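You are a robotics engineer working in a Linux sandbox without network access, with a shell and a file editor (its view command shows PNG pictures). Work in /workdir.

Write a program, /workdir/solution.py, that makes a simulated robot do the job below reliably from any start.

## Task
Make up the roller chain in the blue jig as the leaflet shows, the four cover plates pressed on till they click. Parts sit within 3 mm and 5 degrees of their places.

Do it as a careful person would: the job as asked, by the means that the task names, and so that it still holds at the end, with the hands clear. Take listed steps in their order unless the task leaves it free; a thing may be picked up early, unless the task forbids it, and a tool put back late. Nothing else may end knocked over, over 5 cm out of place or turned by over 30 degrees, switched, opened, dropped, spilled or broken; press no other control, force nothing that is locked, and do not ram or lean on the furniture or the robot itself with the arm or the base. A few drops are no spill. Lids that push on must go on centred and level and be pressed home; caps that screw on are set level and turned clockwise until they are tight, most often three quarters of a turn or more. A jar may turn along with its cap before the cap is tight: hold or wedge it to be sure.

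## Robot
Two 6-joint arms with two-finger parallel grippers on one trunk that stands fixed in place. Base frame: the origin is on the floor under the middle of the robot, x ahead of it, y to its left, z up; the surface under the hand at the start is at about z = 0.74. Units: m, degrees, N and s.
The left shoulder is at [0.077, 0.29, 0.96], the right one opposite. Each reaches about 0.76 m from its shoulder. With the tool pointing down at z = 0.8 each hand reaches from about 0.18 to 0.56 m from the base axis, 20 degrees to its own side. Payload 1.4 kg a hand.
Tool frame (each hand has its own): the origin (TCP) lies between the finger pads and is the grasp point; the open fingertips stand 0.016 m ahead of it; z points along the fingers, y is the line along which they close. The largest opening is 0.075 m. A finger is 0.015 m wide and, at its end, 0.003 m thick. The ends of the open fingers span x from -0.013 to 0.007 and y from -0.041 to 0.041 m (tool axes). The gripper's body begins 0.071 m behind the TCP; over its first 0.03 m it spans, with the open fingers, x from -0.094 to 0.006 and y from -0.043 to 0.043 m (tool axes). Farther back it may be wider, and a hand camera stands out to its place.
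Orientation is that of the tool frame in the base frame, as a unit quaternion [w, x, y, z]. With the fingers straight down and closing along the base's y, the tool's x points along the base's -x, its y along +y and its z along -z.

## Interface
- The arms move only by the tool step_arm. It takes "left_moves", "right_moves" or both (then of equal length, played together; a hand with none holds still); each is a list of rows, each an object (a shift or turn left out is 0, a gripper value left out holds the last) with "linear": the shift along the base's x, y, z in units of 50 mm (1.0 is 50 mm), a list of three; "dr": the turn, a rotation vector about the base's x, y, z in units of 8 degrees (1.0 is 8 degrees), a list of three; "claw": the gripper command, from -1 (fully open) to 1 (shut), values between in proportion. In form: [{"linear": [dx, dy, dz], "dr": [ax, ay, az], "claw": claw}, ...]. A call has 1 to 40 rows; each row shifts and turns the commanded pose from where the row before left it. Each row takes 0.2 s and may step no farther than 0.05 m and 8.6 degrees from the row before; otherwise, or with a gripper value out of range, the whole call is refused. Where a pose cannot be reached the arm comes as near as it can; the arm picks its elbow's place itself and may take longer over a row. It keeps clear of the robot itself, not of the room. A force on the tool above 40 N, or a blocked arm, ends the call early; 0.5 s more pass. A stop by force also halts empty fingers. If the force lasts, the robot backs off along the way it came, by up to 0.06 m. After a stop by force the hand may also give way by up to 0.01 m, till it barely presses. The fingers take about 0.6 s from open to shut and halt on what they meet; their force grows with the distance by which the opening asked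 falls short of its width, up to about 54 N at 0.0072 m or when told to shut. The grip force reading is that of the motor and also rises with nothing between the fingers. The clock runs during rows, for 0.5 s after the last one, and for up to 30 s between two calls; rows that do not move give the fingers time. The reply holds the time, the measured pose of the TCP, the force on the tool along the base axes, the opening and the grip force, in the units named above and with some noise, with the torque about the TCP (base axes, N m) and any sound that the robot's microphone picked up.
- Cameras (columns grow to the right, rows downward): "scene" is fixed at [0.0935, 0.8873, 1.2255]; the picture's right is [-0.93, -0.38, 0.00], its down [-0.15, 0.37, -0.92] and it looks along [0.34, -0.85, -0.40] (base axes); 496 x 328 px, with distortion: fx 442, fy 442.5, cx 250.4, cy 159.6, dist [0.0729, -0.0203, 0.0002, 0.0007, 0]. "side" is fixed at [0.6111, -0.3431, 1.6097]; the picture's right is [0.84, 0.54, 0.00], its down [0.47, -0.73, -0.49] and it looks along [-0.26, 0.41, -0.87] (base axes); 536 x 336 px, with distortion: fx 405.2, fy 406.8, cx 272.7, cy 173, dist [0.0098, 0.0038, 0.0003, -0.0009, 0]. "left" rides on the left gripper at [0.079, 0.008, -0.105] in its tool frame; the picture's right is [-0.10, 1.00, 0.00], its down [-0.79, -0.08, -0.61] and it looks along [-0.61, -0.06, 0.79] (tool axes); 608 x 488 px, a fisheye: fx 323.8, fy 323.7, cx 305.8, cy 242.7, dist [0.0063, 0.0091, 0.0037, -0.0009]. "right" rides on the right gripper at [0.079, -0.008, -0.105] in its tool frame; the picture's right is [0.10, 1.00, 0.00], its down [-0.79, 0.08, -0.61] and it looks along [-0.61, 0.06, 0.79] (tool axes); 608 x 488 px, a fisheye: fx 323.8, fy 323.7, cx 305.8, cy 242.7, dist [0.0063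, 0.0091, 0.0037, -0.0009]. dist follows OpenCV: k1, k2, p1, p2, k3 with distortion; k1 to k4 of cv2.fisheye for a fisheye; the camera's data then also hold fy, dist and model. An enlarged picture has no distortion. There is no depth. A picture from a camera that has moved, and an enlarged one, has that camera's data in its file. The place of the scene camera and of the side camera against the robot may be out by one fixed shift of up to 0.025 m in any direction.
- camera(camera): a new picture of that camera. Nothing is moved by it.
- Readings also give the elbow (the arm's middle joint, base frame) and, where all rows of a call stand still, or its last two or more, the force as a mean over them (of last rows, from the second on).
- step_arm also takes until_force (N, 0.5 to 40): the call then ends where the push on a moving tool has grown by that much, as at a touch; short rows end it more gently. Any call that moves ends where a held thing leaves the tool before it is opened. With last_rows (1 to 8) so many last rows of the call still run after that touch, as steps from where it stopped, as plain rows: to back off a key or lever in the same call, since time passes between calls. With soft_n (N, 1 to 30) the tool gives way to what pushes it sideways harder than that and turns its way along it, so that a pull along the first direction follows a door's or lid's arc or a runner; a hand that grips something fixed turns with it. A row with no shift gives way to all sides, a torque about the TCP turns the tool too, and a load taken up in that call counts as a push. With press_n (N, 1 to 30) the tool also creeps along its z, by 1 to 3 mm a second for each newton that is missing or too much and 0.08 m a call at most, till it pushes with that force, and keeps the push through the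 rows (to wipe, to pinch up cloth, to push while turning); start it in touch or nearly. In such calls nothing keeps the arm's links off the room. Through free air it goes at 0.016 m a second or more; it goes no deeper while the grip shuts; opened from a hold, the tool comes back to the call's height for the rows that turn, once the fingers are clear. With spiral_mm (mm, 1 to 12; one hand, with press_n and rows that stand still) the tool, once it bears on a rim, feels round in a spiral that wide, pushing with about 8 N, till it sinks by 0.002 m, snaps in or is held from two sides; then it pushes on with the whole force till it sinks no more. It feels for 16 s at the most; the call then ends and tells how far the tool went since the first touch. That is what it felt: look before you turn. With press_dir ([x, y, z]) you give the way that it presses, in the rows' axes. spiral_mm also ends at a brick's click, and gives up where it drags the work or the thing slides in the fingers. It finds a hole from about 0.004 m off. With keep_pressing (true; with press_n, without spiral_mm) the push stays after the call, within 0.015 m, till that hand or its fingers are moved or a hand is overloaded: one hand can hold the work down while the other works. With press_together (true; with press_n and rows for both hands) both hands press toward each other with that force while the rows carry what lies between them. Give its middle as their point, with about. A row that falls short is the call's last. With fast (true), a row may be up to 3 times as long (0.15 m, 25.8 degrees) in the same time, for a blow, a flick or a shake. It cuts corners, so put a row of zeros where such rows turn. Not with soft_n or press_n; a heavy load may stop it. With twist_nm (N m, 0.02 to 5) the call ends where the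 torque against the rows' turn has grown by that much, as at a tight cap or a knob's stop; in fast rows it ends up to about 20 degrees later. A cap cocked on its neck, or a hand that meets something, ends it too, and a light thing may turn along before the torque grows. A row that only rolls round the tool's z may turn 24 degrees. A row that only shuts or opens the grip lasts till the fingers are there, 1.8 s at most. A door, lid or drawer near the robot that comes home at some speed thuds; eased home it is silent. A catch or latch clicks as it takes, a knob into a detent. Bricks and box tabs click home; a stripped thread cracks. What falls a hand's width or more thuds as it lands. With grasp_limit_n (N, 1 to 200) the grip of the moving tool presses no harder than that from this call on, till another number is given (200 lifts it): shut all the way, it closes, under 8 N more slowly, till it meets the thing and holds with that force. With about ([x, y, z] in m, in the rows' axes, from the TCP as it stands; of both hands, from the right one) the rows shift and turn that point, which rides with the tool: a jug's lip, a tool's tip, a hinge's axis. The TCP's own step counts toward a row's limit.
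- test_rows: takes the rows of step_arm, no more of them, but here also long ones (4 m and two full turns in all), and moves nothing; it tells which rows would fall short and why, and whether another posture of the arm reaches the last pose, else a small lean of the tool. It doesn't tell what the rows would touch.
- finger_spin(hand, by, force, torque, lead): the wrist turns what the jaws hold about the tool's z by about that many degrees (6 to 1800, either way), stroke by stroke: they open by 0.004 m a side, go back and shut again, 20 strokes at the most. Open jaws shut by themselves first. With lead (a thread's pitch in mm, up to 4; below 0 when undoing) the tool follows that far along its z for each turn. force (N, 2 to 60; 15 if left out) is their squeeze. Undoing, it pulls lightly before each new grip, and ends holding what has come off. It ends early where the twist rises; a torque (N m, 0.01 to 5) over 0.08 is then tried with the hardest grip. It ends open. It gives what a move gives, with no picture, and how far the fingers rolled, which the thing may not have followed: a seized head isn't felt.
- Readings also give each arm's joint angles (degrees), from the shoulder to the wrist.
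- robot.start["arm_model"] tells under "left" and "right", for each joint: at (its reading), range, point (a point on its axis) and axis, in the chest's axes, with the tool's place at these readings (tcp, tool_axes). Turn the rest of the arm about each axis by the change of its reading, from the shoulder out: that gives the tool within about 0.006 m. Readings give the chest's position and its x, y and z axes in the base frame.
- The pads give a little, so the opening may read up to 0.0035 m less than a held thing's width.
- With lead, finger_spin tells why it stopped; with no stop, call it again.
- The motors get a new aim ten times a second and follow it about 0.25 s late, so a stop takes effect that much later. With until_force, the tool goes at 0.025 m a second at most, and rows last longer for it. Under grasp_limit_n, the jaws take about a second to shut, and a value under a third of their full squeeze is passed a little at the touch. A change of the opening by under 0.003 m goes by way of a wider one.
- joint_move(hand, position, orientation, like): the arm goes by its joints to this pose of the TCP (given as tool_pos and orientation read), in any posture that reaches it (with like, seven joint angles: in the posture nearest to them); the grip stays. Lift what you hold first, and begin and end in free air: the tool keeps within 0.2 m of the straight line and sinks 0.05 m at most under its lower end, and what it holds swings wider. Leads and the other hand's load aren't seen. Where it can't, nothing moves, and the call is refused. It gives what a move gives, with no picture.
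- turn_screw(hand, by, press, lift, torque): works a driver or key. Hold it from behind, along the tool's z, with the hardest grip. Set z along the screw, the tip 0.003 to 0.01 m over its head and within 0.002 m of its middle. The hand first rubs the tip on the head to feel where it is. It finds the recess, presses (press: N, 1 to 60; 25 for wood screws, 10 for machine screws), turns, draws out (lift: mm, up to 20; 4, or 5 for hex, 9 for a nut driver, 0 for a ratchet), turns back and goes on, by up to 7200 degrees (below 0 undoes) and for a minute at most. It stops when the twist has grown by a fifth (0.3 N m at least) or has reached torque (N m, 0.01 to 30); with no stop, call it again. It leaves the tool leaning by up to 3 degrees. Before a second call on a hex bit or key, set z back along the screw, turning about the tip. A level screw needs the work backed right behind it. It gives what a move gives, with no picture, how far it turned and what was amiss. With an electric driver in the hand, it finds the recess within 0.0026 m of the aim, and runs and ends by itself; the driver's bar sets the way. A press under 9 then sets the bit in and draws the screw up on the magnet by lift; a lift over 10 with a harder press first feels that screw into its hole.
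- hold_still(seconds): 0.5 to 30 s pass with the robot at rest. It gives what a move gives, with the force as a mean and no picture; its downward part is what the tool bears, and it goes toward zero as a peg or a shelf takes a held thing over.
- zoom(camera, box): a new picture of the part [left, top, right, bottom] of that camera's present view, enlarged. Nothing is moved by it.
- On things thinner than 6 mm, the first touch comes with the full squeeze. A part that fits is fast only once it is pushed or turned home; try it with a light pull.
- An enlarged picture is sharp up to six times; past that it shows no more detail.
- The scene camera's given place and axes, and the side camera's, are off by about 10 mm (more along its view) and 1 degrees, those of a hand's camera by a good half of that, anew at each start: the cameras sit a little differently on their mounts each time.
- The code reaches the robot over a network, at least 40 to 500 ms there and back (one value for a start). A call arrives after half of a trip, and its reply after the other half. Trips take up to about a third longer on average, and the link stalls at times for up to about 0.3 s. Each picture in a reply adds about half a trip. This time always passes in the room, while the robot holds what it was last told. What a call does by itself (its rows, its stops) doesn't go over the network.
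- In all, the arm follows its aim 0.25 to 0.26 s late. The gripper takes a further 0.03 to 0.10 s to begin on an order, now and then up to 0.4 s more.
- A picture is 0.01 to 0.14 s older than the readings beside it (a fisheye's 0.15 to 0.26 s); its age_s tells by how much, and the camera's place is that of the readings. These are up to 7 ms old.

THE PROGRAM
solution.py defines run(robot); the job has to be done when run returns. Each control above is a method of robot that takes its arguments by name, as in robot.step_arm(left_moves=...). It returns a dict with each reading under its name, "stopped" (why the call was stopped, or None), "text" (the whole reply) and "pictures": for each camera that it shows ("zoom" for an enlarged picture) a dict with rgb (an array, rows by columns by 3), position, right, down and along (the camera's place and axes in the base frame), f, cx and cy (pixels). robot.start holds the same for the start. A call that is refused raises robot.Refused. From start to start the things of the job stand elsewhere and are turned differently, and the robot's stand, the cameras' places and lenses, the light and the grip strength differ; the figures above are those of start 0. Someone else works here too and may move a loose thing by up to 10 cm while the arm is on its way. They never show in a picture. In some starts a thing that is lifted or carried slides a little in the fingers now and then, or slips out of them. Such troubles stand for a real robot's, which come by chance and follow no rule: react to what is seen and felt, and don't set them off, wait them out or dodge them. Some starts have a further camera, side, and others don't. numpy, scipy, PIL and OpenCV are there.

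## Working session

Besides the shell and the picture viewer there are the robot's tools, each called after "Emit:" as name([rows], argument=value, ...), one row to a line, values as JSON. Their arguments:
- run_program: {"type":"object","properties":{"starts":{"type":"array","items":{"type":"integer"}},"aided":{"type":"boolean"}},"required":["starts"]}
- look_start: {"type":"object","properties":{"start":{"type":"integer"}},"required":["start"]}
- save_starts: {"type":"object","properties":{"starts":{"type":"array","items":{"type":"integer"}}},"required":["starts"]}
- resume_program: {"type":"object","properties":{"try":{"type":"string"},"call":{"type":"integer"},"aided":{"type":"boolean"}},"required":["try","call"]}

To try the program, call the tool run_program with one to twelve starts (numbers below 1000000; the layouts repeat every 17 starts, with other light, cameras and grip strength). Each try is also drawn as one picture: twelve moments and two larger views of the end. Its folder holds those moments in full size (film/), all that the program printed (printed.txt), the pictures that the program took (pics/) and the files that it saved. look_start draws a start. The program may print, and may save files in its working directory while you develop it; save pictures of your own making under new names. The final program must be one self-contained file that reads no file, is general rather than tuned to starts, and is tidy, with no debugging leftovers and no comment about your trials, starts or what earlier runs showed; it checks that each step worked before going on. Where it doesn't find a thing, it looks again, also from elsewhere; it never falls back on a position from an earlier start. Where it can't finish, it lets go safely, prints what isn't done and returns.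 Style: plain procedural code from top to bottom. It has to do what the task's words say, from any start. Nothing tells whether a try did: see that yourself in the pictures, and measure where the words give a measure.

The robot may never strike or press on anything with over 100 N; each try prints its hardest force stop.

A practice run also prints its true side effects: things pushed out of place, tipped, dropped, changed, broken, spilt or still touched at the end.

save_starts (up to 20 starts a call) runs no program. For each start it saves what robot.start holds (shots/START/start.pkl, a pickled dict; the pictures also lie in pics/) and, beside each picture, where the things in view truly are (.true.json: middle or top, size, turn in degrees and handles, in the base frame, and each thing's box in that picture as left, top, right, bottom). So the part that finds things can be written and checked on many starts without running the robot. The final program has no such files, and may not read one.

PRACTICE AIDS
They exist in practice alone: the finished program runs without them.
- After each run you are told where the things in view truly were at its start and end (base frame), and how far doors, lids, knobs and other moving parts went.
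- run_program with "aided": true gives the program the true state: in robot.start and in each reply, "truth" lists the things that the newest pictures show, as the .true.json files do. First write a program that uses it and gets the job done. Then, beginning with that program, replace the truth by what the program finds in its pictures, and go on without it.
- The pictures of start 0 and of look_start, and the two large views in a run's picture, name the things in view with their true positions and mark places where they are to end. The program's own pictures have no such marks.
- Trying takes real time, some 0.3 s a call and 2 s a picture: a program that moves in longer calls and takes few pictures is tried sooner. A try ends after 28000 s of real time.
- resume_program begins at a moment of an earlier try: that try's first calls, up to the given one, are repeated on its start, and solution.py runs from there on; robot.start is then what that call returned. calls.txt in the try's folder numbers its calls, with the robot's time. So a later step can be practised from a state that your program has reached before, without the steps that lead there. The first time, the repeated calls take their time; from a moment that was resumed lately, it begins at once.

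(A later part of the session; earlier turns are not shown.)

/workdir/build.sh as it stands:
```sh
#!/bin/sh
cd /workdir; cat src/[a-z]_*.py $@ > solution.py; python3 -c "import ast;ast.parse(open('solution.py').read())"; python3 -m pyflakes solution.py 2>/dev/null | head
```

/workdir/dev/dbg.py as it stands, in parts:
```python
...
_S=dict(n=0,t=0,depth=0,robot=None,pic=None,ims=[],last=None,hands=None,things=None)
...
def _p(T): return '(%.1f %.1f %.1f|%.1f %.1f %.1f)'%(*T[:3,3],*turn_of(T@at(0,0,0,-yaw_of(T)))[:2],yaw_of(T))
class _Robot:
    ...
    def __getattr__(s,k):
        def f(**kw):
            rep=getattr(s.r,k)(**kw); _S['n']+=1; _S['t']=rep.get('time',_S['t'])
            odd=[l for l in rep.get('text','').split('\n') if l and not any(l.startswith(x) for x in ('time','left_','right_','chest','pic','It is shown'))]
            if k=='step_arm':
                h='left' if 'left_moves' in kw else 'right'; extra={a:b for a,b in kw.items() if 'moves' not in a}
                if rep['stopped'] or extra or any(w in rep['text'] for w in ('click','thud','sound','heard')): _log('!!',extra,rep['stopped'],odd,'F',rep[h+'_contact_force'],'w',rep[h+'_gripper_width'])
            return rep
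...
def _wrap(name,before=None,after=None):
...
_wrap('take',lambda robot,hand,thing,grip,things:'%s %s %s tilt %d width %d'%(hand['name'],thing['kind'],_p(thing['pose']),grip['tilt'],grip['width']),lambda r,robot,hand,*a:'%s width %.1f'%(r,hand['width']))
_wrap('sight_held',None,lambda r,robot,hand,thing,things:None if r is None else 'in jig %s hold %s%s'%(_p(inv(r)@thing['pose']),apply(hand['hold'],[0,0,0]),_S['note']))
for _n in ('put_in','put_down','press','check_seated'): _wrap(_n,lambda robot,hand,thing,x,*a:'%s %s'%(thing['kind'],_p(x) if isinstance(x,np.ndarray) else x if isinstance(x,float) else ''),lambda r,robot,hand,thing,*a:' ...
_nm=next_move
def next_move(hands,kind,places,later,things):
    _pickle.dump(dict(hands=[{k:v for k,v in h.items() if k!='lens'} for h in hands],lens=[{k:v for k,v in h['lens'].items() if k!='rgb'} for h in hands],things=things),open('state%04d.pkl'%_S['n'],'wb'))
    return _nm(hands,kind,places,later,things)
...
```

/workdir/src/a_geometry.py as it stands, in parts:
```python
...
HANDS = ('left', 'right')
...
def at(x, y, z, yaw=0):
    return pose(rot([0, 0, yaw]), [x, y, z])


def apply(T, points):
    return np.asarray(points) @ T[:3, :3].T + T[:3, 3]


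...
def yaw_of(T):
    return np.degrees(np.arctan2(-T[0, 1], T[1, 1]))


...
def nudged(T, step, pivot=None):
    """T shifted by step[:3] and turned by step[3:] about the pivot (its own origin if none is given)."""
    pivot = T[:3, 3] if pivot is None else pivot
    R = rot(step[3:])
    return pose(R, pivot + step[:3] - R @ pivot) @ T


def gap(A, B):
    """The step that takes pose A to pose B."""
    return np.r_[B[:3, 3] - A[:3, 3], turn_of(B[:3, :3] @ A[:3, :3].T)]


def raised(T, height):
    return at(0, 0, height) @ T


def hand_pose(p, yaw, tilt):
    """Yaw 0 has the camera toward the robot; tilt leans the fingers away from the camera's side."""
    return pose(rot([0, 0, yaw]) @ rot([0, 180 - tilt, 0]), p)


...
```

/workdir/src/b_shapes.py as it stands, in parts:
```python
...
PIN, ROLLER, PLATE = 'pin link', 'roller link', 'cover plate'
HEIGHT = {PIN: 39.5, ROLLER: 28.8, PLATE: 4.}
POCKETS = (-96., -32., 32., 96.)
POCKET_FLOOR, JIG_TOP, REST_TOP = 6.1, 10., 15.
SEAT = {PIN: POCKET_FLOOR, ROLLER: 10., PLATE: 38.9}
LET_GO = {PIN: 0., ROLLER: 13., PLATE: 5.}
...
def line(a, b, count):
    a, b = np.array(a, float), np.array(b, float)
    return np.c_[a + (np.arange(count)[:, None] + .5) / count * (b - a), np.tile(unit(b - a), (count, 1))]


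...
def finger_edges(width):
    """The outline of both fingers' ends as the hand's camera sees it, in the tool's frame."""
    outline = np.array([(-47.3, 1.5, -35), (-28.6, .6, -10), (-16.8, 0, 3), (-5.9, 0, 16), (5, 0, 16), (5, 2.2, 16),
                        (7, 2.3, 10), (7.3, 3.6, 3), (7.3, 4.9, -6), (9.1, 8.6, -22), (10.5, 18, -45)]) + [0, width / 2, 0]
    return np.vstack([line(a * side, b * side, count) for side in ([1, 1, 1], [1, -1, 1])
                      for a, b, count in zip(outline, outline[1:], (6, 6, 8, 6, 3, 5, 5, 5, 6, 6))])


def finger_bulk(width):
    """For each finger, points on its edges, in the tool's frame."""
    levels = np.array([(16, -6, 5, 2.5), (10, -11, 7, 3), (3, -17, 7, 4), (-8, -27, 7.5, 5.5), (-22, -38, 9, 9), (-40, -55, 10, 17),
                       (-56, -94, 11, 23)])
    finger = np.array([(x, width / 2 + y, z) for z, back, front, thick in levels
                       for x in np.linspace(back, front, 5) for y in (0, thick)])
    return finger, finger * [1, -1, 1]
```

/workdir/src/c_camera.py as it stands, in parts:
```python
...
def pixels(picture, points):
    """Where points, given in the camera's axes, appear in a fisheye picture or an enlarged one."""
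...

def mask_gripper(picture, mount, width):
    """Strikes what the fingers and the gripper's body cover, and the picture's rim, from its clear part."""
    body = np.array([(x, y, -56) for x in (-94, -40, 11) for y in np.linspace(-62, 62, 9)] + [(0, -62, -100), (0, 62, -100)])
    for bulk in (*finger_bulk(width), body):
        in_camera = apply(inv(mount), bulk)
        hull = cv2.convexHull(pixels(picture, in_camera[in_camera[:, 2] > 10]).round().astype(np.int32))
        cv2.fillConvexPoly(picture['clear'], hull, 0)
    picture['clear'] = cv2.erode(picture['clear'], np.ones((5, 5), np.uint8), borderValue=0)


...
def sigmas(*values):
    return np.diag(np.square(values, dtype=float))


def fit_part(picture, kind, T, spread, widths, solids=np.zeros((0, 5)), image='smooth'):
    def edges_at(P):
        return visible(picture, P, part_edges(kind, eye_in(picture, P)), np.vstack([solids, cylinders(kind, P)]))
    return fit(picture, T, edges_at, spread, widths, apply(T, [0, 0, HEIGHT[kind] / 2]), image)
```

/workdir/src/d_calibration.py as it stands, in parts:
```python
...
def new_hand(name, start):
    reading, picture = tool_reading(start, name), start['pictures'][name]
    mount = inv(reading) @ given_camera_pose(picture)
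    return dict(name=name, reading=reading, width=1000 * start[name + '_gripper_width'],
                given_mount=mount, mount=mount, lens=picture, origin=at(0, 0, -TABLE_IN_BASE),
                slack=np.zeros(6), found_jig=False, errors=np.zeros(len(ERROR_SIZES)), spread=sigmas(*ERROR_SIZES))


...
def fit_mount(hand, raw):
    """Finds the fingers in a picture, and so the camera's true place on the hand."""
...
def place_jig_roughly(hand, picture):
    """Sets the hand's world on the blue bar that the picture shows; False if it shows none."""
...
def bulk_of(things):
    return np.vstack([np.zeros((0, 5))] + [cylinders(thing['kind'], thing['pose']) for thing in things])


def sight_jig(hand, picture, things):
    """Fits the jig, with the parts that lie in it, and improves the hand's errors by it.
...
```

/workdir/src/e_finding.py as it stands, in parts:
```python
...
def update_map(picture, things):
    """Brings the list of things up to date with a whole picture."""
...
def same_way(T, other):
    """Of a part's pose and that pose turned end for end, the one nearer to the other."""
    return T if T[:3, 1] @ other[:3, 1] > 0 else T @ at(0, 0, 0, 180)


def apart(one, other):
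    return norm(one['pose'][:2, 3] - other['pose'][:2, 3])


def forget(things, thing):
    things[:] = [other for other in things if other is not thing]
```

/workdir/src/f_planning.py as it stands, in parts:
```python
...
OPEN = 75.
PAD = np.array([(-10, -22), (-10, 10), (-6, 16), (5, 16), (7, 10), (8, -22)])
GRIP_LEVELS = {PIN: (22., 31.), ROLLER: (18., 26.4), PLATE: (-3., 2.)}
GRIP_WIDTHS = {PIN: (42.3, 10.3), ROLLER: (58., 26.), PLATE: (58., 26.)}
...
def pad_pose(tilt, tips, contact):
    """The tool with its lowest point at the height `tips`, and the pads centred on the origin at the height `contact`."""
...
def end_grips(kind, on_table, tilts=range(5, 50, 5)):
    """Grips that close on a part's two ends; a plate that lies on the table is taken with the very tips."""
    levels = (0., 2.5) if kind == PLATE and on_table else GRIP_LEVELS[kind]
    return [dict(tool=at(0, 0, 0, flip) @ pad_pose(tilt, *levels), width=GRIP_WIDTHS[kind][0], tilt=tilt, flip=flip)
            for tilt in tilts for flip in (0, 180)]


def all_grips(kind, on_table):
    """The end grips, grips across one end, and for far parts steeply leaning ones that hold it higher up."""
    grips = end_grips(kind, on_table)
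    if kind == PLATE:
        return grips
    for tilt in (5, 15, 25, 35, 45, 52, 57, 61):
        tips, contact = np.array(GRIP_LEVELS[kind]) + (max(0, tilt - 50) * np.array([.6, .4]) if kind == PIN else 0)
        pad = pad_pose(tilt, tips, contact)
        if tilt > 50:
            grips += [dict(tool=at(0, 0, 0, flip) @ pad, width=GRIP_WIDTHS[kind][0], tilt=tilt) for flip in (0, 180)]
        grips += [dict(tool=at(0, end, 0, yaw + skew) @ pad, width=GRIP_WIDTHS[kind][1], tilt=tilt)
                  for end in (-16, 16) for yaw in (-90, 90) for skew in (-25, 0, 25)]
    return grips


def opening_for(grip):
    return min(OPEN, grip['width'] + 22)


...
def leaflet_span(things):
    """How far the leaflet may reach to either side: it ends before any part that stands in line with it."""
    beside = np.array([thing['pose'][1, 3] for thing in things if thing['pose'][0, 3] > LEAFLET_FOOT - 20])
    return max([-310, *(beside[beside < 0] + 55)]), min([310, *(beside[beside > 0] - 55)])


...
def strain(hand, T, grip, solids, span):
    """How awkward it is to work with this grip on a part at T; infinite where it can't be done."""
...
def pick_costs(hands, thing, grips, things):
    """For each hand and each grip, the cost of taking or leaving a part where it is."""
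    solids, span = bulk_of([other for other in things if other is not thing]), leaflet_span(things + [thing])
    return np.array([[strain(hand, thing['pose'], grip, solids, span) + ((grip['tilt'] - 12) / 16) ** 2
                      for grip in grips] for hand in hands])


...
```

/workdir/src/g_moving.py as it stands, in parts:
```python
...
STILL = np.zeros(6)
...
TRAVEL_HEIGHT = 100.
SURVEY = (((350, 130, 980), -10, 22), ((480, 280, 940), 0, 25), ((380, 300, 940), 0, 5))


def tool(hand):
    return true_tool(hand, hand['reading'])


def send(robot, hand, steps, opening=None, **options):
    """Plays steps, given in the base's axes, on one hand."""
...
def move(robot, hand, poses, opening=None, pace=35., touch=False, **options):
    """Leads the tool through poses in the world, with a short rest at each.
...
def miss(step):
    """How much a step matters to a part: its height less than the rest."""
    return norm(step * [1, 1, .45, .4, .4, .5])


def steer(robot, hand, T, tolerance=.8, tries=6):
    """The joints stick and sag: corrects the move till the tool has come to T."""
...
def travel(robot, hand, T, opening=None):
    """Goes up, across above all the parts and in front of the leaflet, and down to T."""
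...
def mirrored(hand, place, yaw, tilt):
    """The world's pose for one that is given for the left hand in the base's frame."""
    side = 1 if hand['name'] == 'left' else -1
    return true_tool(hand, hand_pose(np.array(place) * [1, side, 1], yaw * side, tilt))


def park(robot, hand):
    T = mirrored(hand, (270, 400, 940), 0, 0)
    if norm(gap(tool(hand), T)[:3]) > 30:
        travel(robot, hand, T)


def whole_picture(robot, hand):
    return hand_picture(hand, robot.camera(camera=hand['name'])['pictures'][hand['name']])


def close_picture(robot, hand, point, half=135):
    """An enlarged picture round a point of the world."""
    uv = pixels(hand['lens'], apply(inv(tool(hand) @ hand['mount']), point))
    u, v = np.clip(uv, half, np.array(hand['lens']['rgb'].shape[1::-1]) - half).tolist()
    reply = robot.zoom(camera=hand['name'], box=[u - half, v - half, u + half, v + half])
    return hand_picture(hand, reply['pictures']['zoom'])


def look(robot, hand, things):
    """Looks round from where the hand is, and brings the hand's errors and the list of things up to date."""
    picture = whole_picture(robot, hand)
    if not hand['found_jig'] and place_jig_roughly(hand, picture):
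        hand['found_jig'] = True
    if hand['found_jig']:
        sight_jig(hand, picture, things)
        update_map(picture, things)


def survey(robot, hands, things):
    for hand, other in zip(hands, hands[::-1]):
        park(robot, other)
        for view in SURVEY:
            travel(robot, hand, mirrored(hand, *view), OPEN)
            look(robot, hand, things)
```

```bash
cd /workdir; python3 - <<'E'
import re
def sub(f,a,b,n=1):
    s=open(f).read(); assert s.count(a)>=1,(f,a); open(f,'w').write(s.replace(a,b) if n==0 else s.replace(a,b,n))
sub('src/b_shapes.py',"(10.5, 18, -45)]) + [0, width / 2, 0]","(10.5, 18, -45)]) + [0, width / 2 + 1, 0]")
sub('src/d_calibration.py',"slack=np.zeros(6), found_jig=False,","slack=np.zeros(6), found_jig=False, held=None,\n               ")
sub('src/c_camera.py','''def mask_gripper(picture, mount, width):
    """Strikes what the fingers and the gripper's body cover, and the picture's rim, from its clear part."""
    body = np.array([(x, y, -56) for x in (-94, -40, 11) for y in np.linspace(-62, 62, 9)] + [(0, -62, -100), (0, 62, -100)])
    for bulk in (*finger_bulk(width), body):
        in_camera = apply(inv(mount), bulk)
        hull = cv2.convexHull(pixels(picture, in_camera[in_camera[:, 2] > 10]).round().astype(np.int32))
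        cv2.fillConvexPoly(picture['clear'], hull, 0)
''','''def mask(picture, in_camera):
    """Strikes what these points span from the picture's clear part."""
    hull = cv2.convexHull(pixels(picture, in_camera[in_camera[:, 2] > 10]).round().astype(np.int32))
    cv2.fillConvexPoly(picture['clear'], hull, 0)


def mask_gripper(picture, mount, width):
    body = np.array([(x, y, -56) for x in (-94, -40, 11) for y in np.linspace(-62, 62, 9)] + [(0, -62, -100), (0, 62, -100)])
    for bulk in (*finger_bulk(width), body):
        mask(picture, apply(inv(mount), bulk))
''')
sub('src/f_planning.py','''    return np.array([[strain(hand, thing['pose'], grip, solids, span) + ((grip['tilt'] - 12) / 16) ** 2
                      for grip in grips] for hand in hands])''','''    return np.array([[strain(hand, thing['pose'], grip, solids, span) + ((grip['tilt'] - 12) / 16) ** 2
                      + 3 * sum(name == hand['name'] and abs(tilt - grip['tilt']) < 8 for name, tilt in thing.get('failed', []))
                      for grip in grips] for hand in hands])''')
sub('src/f_planning.py',"PLATE: (-3., 2.)}","PLATE: (-2., 2.)}")
sub('src/g_moving.py','''SURVEY = (((350, 130, 980), -10, 22), ((480, 280, 940), 0, 25), ((380, 300, 940), 0, 5))
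''','''VIEWS = (((350, 130, 980), -10, 22), ((480, 280, 940), 0, 25), ((380, 300, 940), 0, 5), ((320, 90, 920), -20, 0),
         ((470, 80, 910), -15, 25), ((440, 400, 920), 15, 15), ((300, 260, 900), 0, -5), ((580, 300, 890), 0, 35))
''')
s=open('src/g_moving.py').read()
s=s[:s.index('def look(')]+'''def look(robot, hand, things):
    """Looks round from where the hand is, and brings the hand's errors and the list of things up to date."""
    picture = whole_picture(robot, hand)
    if not hand['found_jig'] and place_jig_roughly(hand, picture):
        hand['found_jig'] = True
    if hand['held']:
        box = [(x, y, z) for x in (-17, 17) for y in (-33, 33) for z in (-3, HEIGHT[hand['held']['kind']] + 3)]
        mask(picture, apply(inv(hand['mount']) @ hand['hold'], box))
    if hand['found_jig']:
        sight_jig(hand, picture, things)
        update_map(picture, things)


def survey(robot, hands, things, views, enough=lambda: False):
    """Looks the table over with one hand after the other."""
    for hand, other in zip(hands, hands[::-1]):
        for view in views:
            if hand['found_jig'] and enough():
                break
            park(robot, other)
            travel(robot, hand, mirrored(hand, *view), OPEN)
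            look(robot, hand, things)
'''
open('src/g_moving.py','w').write(s)
E
cat > src/h_handling.py <<'E'


# ---------------------------------------------------------------- handling the parts
# A part that is in a hand is not in the list of things: it is the hand's 'held', and 'hold' is its pose in the tool's frame.

ENTRY = {PIN: JIG_TOP, ROLLER: POCKET_FLOOR + HEIGHT[PIN], PLATE: POCKET_FLOOR + HEIGHT[PIN]}
ENTERED = {PIN: 1.8, ROLLER: 3., PLATE: .5}
FINE = (8, 5, 3, 2, 1.5, 1.2, 1.2)


def middle_of(thing):
    return apply(thing['pose'], [0, 0, HEIGHT[thing['kind']] / 2])


def refit(picture, thing, things, spread, guesses=()):
    """Corrects a thing's pose by a picture, trying other guesses if it fits badly; False if it isn't to be seen there."""
    def best_from(poses):
        return max((fit_part(picture, thing['kind'], T, spread, FINE[first:], solids) for T in poses for first in (0, 2)),
                   key=lambda result: result['score'])

    solids = bulk_of([other for other in things if other is not thing])
    result = best_from([thing['pose']])
    if result['score'] < .68:
        result = best_from([thing['pose'], result['pose'], *guesses])
    if result['score'] > .45:
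        thing['pose'] = result['pose']
    return result['score'] > .45


def holding(hand):
    return hand['held'] is not None and hand['width'] > 4


def take(robot, hand, thing, grip, things):
    """Picks up a loose part; False if it isn't where it was or the fingers don't get it."""
    planned = thing['pose']
    travel(robot, hand, raised(planned @ grip['tool'], 50), opening_for(grip))
    look(robot, hand, things)
    if (all(other is not thing for other in things) or miss(gap(planned, thing['pose'])) > 12
            or pick_costs([hand], thing, [grip], things).min() == np.inf):
        return False
    for height in (25, 3 * (grip['tips'] < 5), 0, 0):
        steer(robot, hand, raised(thing['pose'] @ grip['tool'], height), 1.8 if height > 3 else 1.)
        if not refit(close_picture(robot, hand, middle_of(thing)), thing, things, sigmas(2, 2, 2, 1, 1, 2)):
            forget(things, thing)
            return False
        if miss(gap(tool(hand), thing['pose'] @ grip['tool'])) < 1.5:
            break
    if grip['tips'] == 0:
        move(robot, hand, [raised(thing['pose'] @ grip['tool'], -3)], pace=2.5, touch=True)
    send(robot, hand, [STILL] * 4, 0.)
    if abs(hand['width'] - grip['width'] + 1.5) > 4:
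        send(robot, hand, [STILL] * 3, opening_for(grip))
        return False
    forget(things, thing)
    hand.update(held=thing, hold=inv(tool(hand)) @ thing['pose'])
    return True


def sight_held(robot, hand, things):
    """Measures the held part against the hand and against the jig. Gives the jig's pose as seen; None if the part isn't seen."""
    if not holding(hand):
        return None
    thing = hand['held']
    thing['pose'] = tool(hand) @ hand['hold']
    picture = close_picture(robot, hand, middle_of(thing) - [0, 0, 8])
    slides = [tool(hand) @ nudged(hand['hold'], np.array([x, 0, z, 0, turn, 0]), np.array([0, 0, 8]))
              for x in (-5, 0, 5) for z in (0, 6) for turn in (-14, 0, 14)]
    if not refit(picture, thing, things, sigmas(2, 2, 2, 3, 3, 3), slides):
        return None
    hand['hold'] = hand['mount'] @ inv(picture['pose']) @ thing['pose']
    jig = sight_jig(hand, picture, things + [thing])
    return np.eye(4) if jig is None else jig


def seat_of(kind, y, things):
    """Where a part belongs in the jig; one that goes on pins follows where these truly stand."""
    ends = np.array([[0, y - 16], [0, y + 16]], float)
    pins = [apply(thing['pose'], [0, end, HEIGHT[PIN]])[:2] for thing in things
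            if thing['placed'] and thing['kind'] == PIN and kind != PIN for end in (-16, 16)]
    shifts = [[pin - end for pin in pins if norm(pin - end) < 6] for end in ends]
    along = np.mean([shift[0][1] for shift in shifts if shift] or [0])
    a, b = [end + [shift[0][0] if shift else 0, along] for end, shift in zip(ends, shifts)]
    return at(*(a + b) / 2, SEAT[kind], np.degrees(np.arctan2(a[0] - b[0], b[1] - a[1])))


def let_go(robot, hand):
    send(robot, hand, [STILL] * 3, min(OPEN, hand['width'] + 8))
    hand['held'] = None
    move(robot, hand, [raised(tool(hand), 30)], pace=15.)


def engage(robot, hand, seat, things):
    """Lines the held part up by sight and lowers it till it has entered its seat. Gives the jig's pose as seen, or None."""
    def tool_at(height):
        return jig @ raised(seat, height - seat[2, 3]) @ inv(hand['hold'])

    def offset():
        return gap(seat, inv(jig) @ tool(hand) @ hand['hold'])

    entry, jig = ENTRY[hand['held']['kind']], np.eye(4)
    entered = entry - ENTERED[hand['held']['kind']] - seat[2, 3]
    travel(robot, hand, tool_at(entry + 18))
    if (jig := sight_held(robot, hand, things)) is None:
        return None
    for _ in range(6):
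        steer(robot, hand, tool_at(entry + 3), 1.2, 3)
        if (jig := sight_held(robot, hand, things)) is None:
            return None
        for _ in range(2):
            steer(robot, hand, tool_at(entry + 2.5), .75, 6)
            move(robot, hand, [tool_at(entry - 6)], pace=2.5, touch=True)
            if offset()[2] < entered + .7:
                if (jig := sight_held(robot, hand, things)) is None:
                    return None
                if offset()[2] < entered and norm(offset()[:2]) < 2:
                    return jig
    return None


def put_in(robot, hand, y, things):
    """Sets the held part into its place in the jig; False if it didn't get there."""
    thing, kind = hand['held'], hand['held']['kind']
    seat = same_way(seat_of(kind, y, things), hand_pose([0, 0, 0], 0, 0) @ hand['hold'])
    jig = engage(robot, hand, seat, things)
    if jig is None:
        return False
    if kind == ROLLER:
        steer(robot, hand, jig @ raised(seat, LET_GO[kind]) @ inv(hand['hold']), 1.3, 3)
    let_go(robot, hand)
    thing['pose'] = raised(seat, 1.5 * (kind == PLATE))
    things.append(thing)
    if check_seated(robot, hand, thing, seat, things):
        return True
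    if kind != PIN and norm(gap(thing['pose'], seat)[:2]) < 4:
        press(robot, hand, thing, 6., things)
    return check_seated(robot, hand, thing, seat, things)


def check_seated(robot, hand, thing, seat, things):
    """Measures a part that should lie in its seat, and marks it as placed if it does; a plate may still stand a little high."""
    picture = close_picture(robot, hand, middle_of(thing))
    jig = sight_jig(hand, picture, things)
    picture['pose'] = inv(np.eye(4) if jig is None else jig) @ picture['pose']
    seen = refit(picture, thing, things, sigmas(1.5, 1.5, 2, 3, 3, 3), [raised(seat, z) for z in (0, 4, 9, 15)])
    off = gap(seat, thing['pose'])
    thing['placed'] = seen and norm(off[:2]) < 2.5 and off[2] < (5.5 if thing['kind'] == PLATE else 1.8) and abs(off[3:]).max() < 4.5
    return thing['placed']


def put_down(robot, hand, spot, things):
    """Sets the held part down on a spot; False if something else has come to stand there, or the part is lost."""
    thing = hand['held']
    travel(robot, hand, raised(spot, 50) @ inv(hand['hold']))
    look(robot, hand, things)
    if any(apart(other, dict(pose=spot)) < 45 for other in things):
        return False
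    steer(robot, hand, raised(spot, 15) @ inv(hand['hold']), 2., 2)
    sight_held(robot, hand, things)
    if not holding(hand):
        return False
    steer(robot, hand, raised(spot, 4) @ inv(hand['hold']), 1.5, 3)
    move(robot, hand, [raised(spot, -3) @ inv(hand['hold'])], pace=2.5, touch=True)
    let_go(robot, hand)
    things.append(dict(thing, pose=spot))
    return True


def press_grip(tilt):
    return dict(tool=pad_pose(tilt, 0, .3), width=-22., tilt=tilt)


def top_of(thing):
    return at(*thing['pose'][:2, 3], thing['pose'][2, 3] + HEIGHT[thing['kind']])


def press_cost(hand, thing, tilt, things):
    solids = bulk_of([other for other in things if not other['placed'] and other is not thing])
    return strain(hand, top_of(thing), press_grip(tilt), solids, leaflet_span(things)) + ((tilt - 8) / 16) ** 2


def press(robot, hand, thing, force, things):
    """Presses on the middle of a part in the jig with the shut fingertips; True if it is heard to click."""
    grip = press_grip(min(range(0, 50, 5), key=lambda tilt: press_cost(hand, thing, tilt, things)))
    travel(robot, hand, raised(top_of(thing) @ grip['tool'], 25), 0.)
    sight_jig(hand, close_picture(robot, hand, middle_of(thing)), things)
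    steer(robot, hand, raised(top_of(thing) @ grip['tool'], 3), 1.2)
    reply = send(robot, hand, [STILL] * 14, press_n=force, press_dir=[0, 0, -1])
    hand['slack'] = np.zeros(6)
    move(robot, hand, [raised(top_of(thing) @ grip['tool'], 25)], pace=15.)
    send(robot, hand, [STILL] * 4, OPEN)
    return any(word in line for line in reply['text'].splitlines() if line.startswith('heard') for word in ('snap', 'click'))
E
cat > src/i_job.py <<'E'


# ---------------------------------------------------------------- the job

STEPS = ((PIN, POCKETS, ()), (ROLLER, (-64., 0., 64.), (-128., 128.)), (ROLLER, (-128., 128.), ()), (PLATE, POCKETS, ()))


def empty_places(kind, places, things):
    filled = [thing['pose'][1, 3] for thing in things if thing['placed'] and thing['kind'] == kind]
    return [y for y in places if all(abs(y - other) > 10 for other in filled)]


def loose(kind, things):
    return [thing for thing in things if thing['kind'] == kind and not thing['placed']]


def free_hand(robot, hand, home, things):
    """Empties a hand after a mishap: puts its part back where it came from, or looks where the part has fallen."""
    if holding(hand):
        put_down(robot, hand, home, things)
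    if hand['held']:
        print('A', hand['held']['kind'], 'slipped out of the', hand['name'], 'hand.')
        hand['held'] = None
        travel(robot, hand, raised(tool(hand), max(0, 130 - tool(hand)[2, 3])), OPEN)
        look(robot, hand, things)


def move_part(robot, hands, plan, things):
    """Takes a part to its place, or to a spot on the way there; False if that went wrong."""
    thing, y, hand, grip, spot = plan
    park(robot, hands[hand is hands[0]])
    done = take(robot, hand, thing, grip, things)
    home = thing['pose']
    if done:
        done = put_in(robot, hand, y, things) if spot is None else put_down(robot, hand, spot, things)
    if not done:
        thing.setdefault('failed', []).append((hand['name'], grip['tilt']))
        free_hand(robot, hand, home, things)
    return done


def lay_parts(robot, hands, things):
    """Lays all parts into the jig in the leaflet's order; False if it has to give up."""
    setbacks = searches = 0
    while setbacks < 6 and searches < 3:
        to_do = [(kind, empty, list(later)) for kind, places, later in STEPS if (empty := empty_places(kind, places, things))]
        if not to_do:
            return True
        kind, places, later = to_do[0]
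        plan = next_move([hand for hand in hands if hand['found_jig']], kind, places, later, things)
        if plan is None:
            searches += 1
            known = len(loose(kind, things))
            survey(robot, hands, things, VIEWS, lambda: len(loose(kind, things)) > known)
        elif move_part(robot, hands, plan, things) and plan[-1] is None:
            setbacks = searches = 0
        else:
            setbacks += 1
    return False


def press_home(robot, hands, plate, things):
    """Presses a plate on till it clicks and is seen to lie on the roller links."""
    hand = min(hands, key=lambda hand: min(press_cost(hand, plate, tilt, things) for tilt in range(0, 50, 5)))
    park(robot, hands[hand is hands[0]])
    seat, clicked = at(*plate['pose'][:2, 3], SEAT[PLATE], yaw_of(plate['pose'])), False
    for force in (16., 24., 30.):
        clicked |= press(robot, hand, plate, force, things)
        if check_seated(robot, hand, plate, seat, things) and plate['pose'][2, 3] < SEAT[PLATE] + 1 and (clicked or force > 20):
            return True
    return False


def run(robot):
    hands, things = [new_hand(name, robot.start) for name in HANDS], []
    for hand in hands:
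        fit_mount(hand, hand['lens'])
    survey(robot, hands, things, VIEWS[:3])
    if lay_parts(robot, hands, things):
        for plate in sorted((thing for thing in things if thing['placed'] and thing['kind'] == PLATE),
                            key=lambda plate: -plate['pose'][1, 3]):
            if not press_home(robot, hands, plate, things):
                print('Not done: the cover plate at %.0f mm from the middle is not pressed home.' % plate['pose'][1, 3])
    for kind, places, _ in STEPS:
        for y in empty_places(kind, places, things):
            print('Not done: no %s at %.0f mm from the middle of the jig.' % (kind, y))
    for hand in hands:
        park(robot, hand)
E
python3 - <<'E'
def sub(f,a,b,n=1):
    s=open(f).read(); assert s.count(a)>=1,(f,a); open(f,'w').write(s.replace(a,b) if n==0 else s.replace(a,b,n))
f='/workdir/src/f_planning.py'
sub(f,"width=GRIP_WIDTHS[kind][0], tilt=tilt, flip=flip)","width=GRIP_WIDTHS[kind][0], tilt=tilt, tips=levels[0])")
sub(f,"width=GRIP_WIDTHS[kind][0], tilt=tilt) for flip","width=GRIP_WIDTHS[kind][0], tilt=tilt, tips=tips) for flip")
sub(f,"width=GRIP_WIDTHS[kind][1], tilt=tilt)","width=GRIP_WIDTHS[kind][1], tilt=tilt, tips=tips)")
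f='/workdir/dev/dbg.py'
s=open(f).read()
a=s.index("_wrap('sight_held',None"); b=s.index("_nm=next_move")
s=s[:a]+'''def _h(hand): return '(%.1f %.1f %.1f|%.1f)'%(*hand['hold'][:3,3],np.degrees(np.arctan2(hand['hold'][0,2],-hand['hold'][2,2])))
_wrap('sight_held',None,lambda r,robot,hand,things:'None width %.1f'%hand['width'] if r is None else 'in jig %s hold %s%s'%(_p(inv(r)@tool(hand)@hand['hold']),_h(hand),_S['note']))
_wrap('put_in',lambda robot,hand,y,things:'%d'%y,lambda r,*a:'%s'%r)
_wrap('put_down',lambda robot,hand,spot,things:_p(spot),lambda r,*a:'%s'%r)
_wrap('press',lambda robot,hand,thing,force,things:'%s %s'%(hand['name'],force),lambda r,*a:'%s'%r)
_wrap('check_seated',lambda *a:'',lambda r,robot,hand,thing,*a:'%s %s %s'%(r,_p(thing['pose']),_S.pop('note','')[-10:]))
_wrap('free_hand',lambda robot,hand,*a:'tool %s width %.1f'%(_p(tool(hand)),hand['width']))
'''+s[b:]
s=s.replace("if l and not any(l.startswith(x)","if l and 'joints allow' not in l and not l.startswith('stopped') and not any(l.startswith(x)")
open(f,'w').write(s)
E
cat > dev/sm.py <<'E'
import sys,re,glob
for d in sorted(sum([glob.glob('/workdir/runs/%s*'%a) for a in sys.argv[1:]],[])):
    try: L=open(d+'/log.txt').read().split('\n')
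    except Exception: print(d,'no log'); continue
    out=[];pecks=0
    for l in L:
        n=l[:4].strip(); t=l[12:].strip()
        if m:=re.match(r'take (\w)\w+ (\w).*tilt (-?\d+) width (\d+)',t): out.append(' %s%s%s%s'%(m[2],m[1].upper(),m[3],'' if m[4] in('42','58') else 'x')); pecks=0
        elif t.startswith('<take False'): out.append('[TAKE-FAIL@%s]'%n)
        elif t.startswith('<move touch'): pecks+=1
        elif t.startswith('<put_in'): out.append(':%d'%pecks if 'True' in t else '[PUT-FAIL%d@%s]'%(pecks,n))
        elif t.startswith('<put_down'): out.append('>dn' if 'True' in t else '[DOWN-FAIL@%s]'%n)
        elif t.startswith('survey'): out.append(' S')
        elif t.startswith('erect'): out.append(' E@'+n)
        elif t.startswith('<press'): out.append(' P'+('+' if 'True' in t else '-'))
        elif t.startswith('<check_seated'):
            if 'False' in t: out.append('[UNSEATED@%s]'%n)
            elif out[-1][:2]==' P': out.append(t.split()[4].split('|')[0])
        elif t.startswith('!!'):
            if 'left the tool' in t: out.append('[SLIP@%s]'%n)
            elif 'stopped' in t: out.append('[STOP@%s]'%n)
            if 'thud' in t: out.append('[thud@%s]'%n)
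    try: pr=' | '.join(x for x in open(d+'/printed.txt').read().strip().split('\n') if 'slipped' not in x)[-200:]
    except Exception: pr=''
    print(d.split('/')[-1],''.join(out),'||',pr)
E
cat > dev/lg.sh <<'E'
#!/bin/sh
# run from to
awk -v a=$2 -v b=$3 '$1>=a && $1<=b' /workdir/runs/$1/log.txt | grep -v -e 'sight_jig (' -e 'steer True' ${4:+-e $4} | sed -e 's/   */ /g' | cut -c1-${W:-200}
E
chmod +x dev/lg.sh; ./build.sh dev/dbg.py
```

```text
(no output)
```

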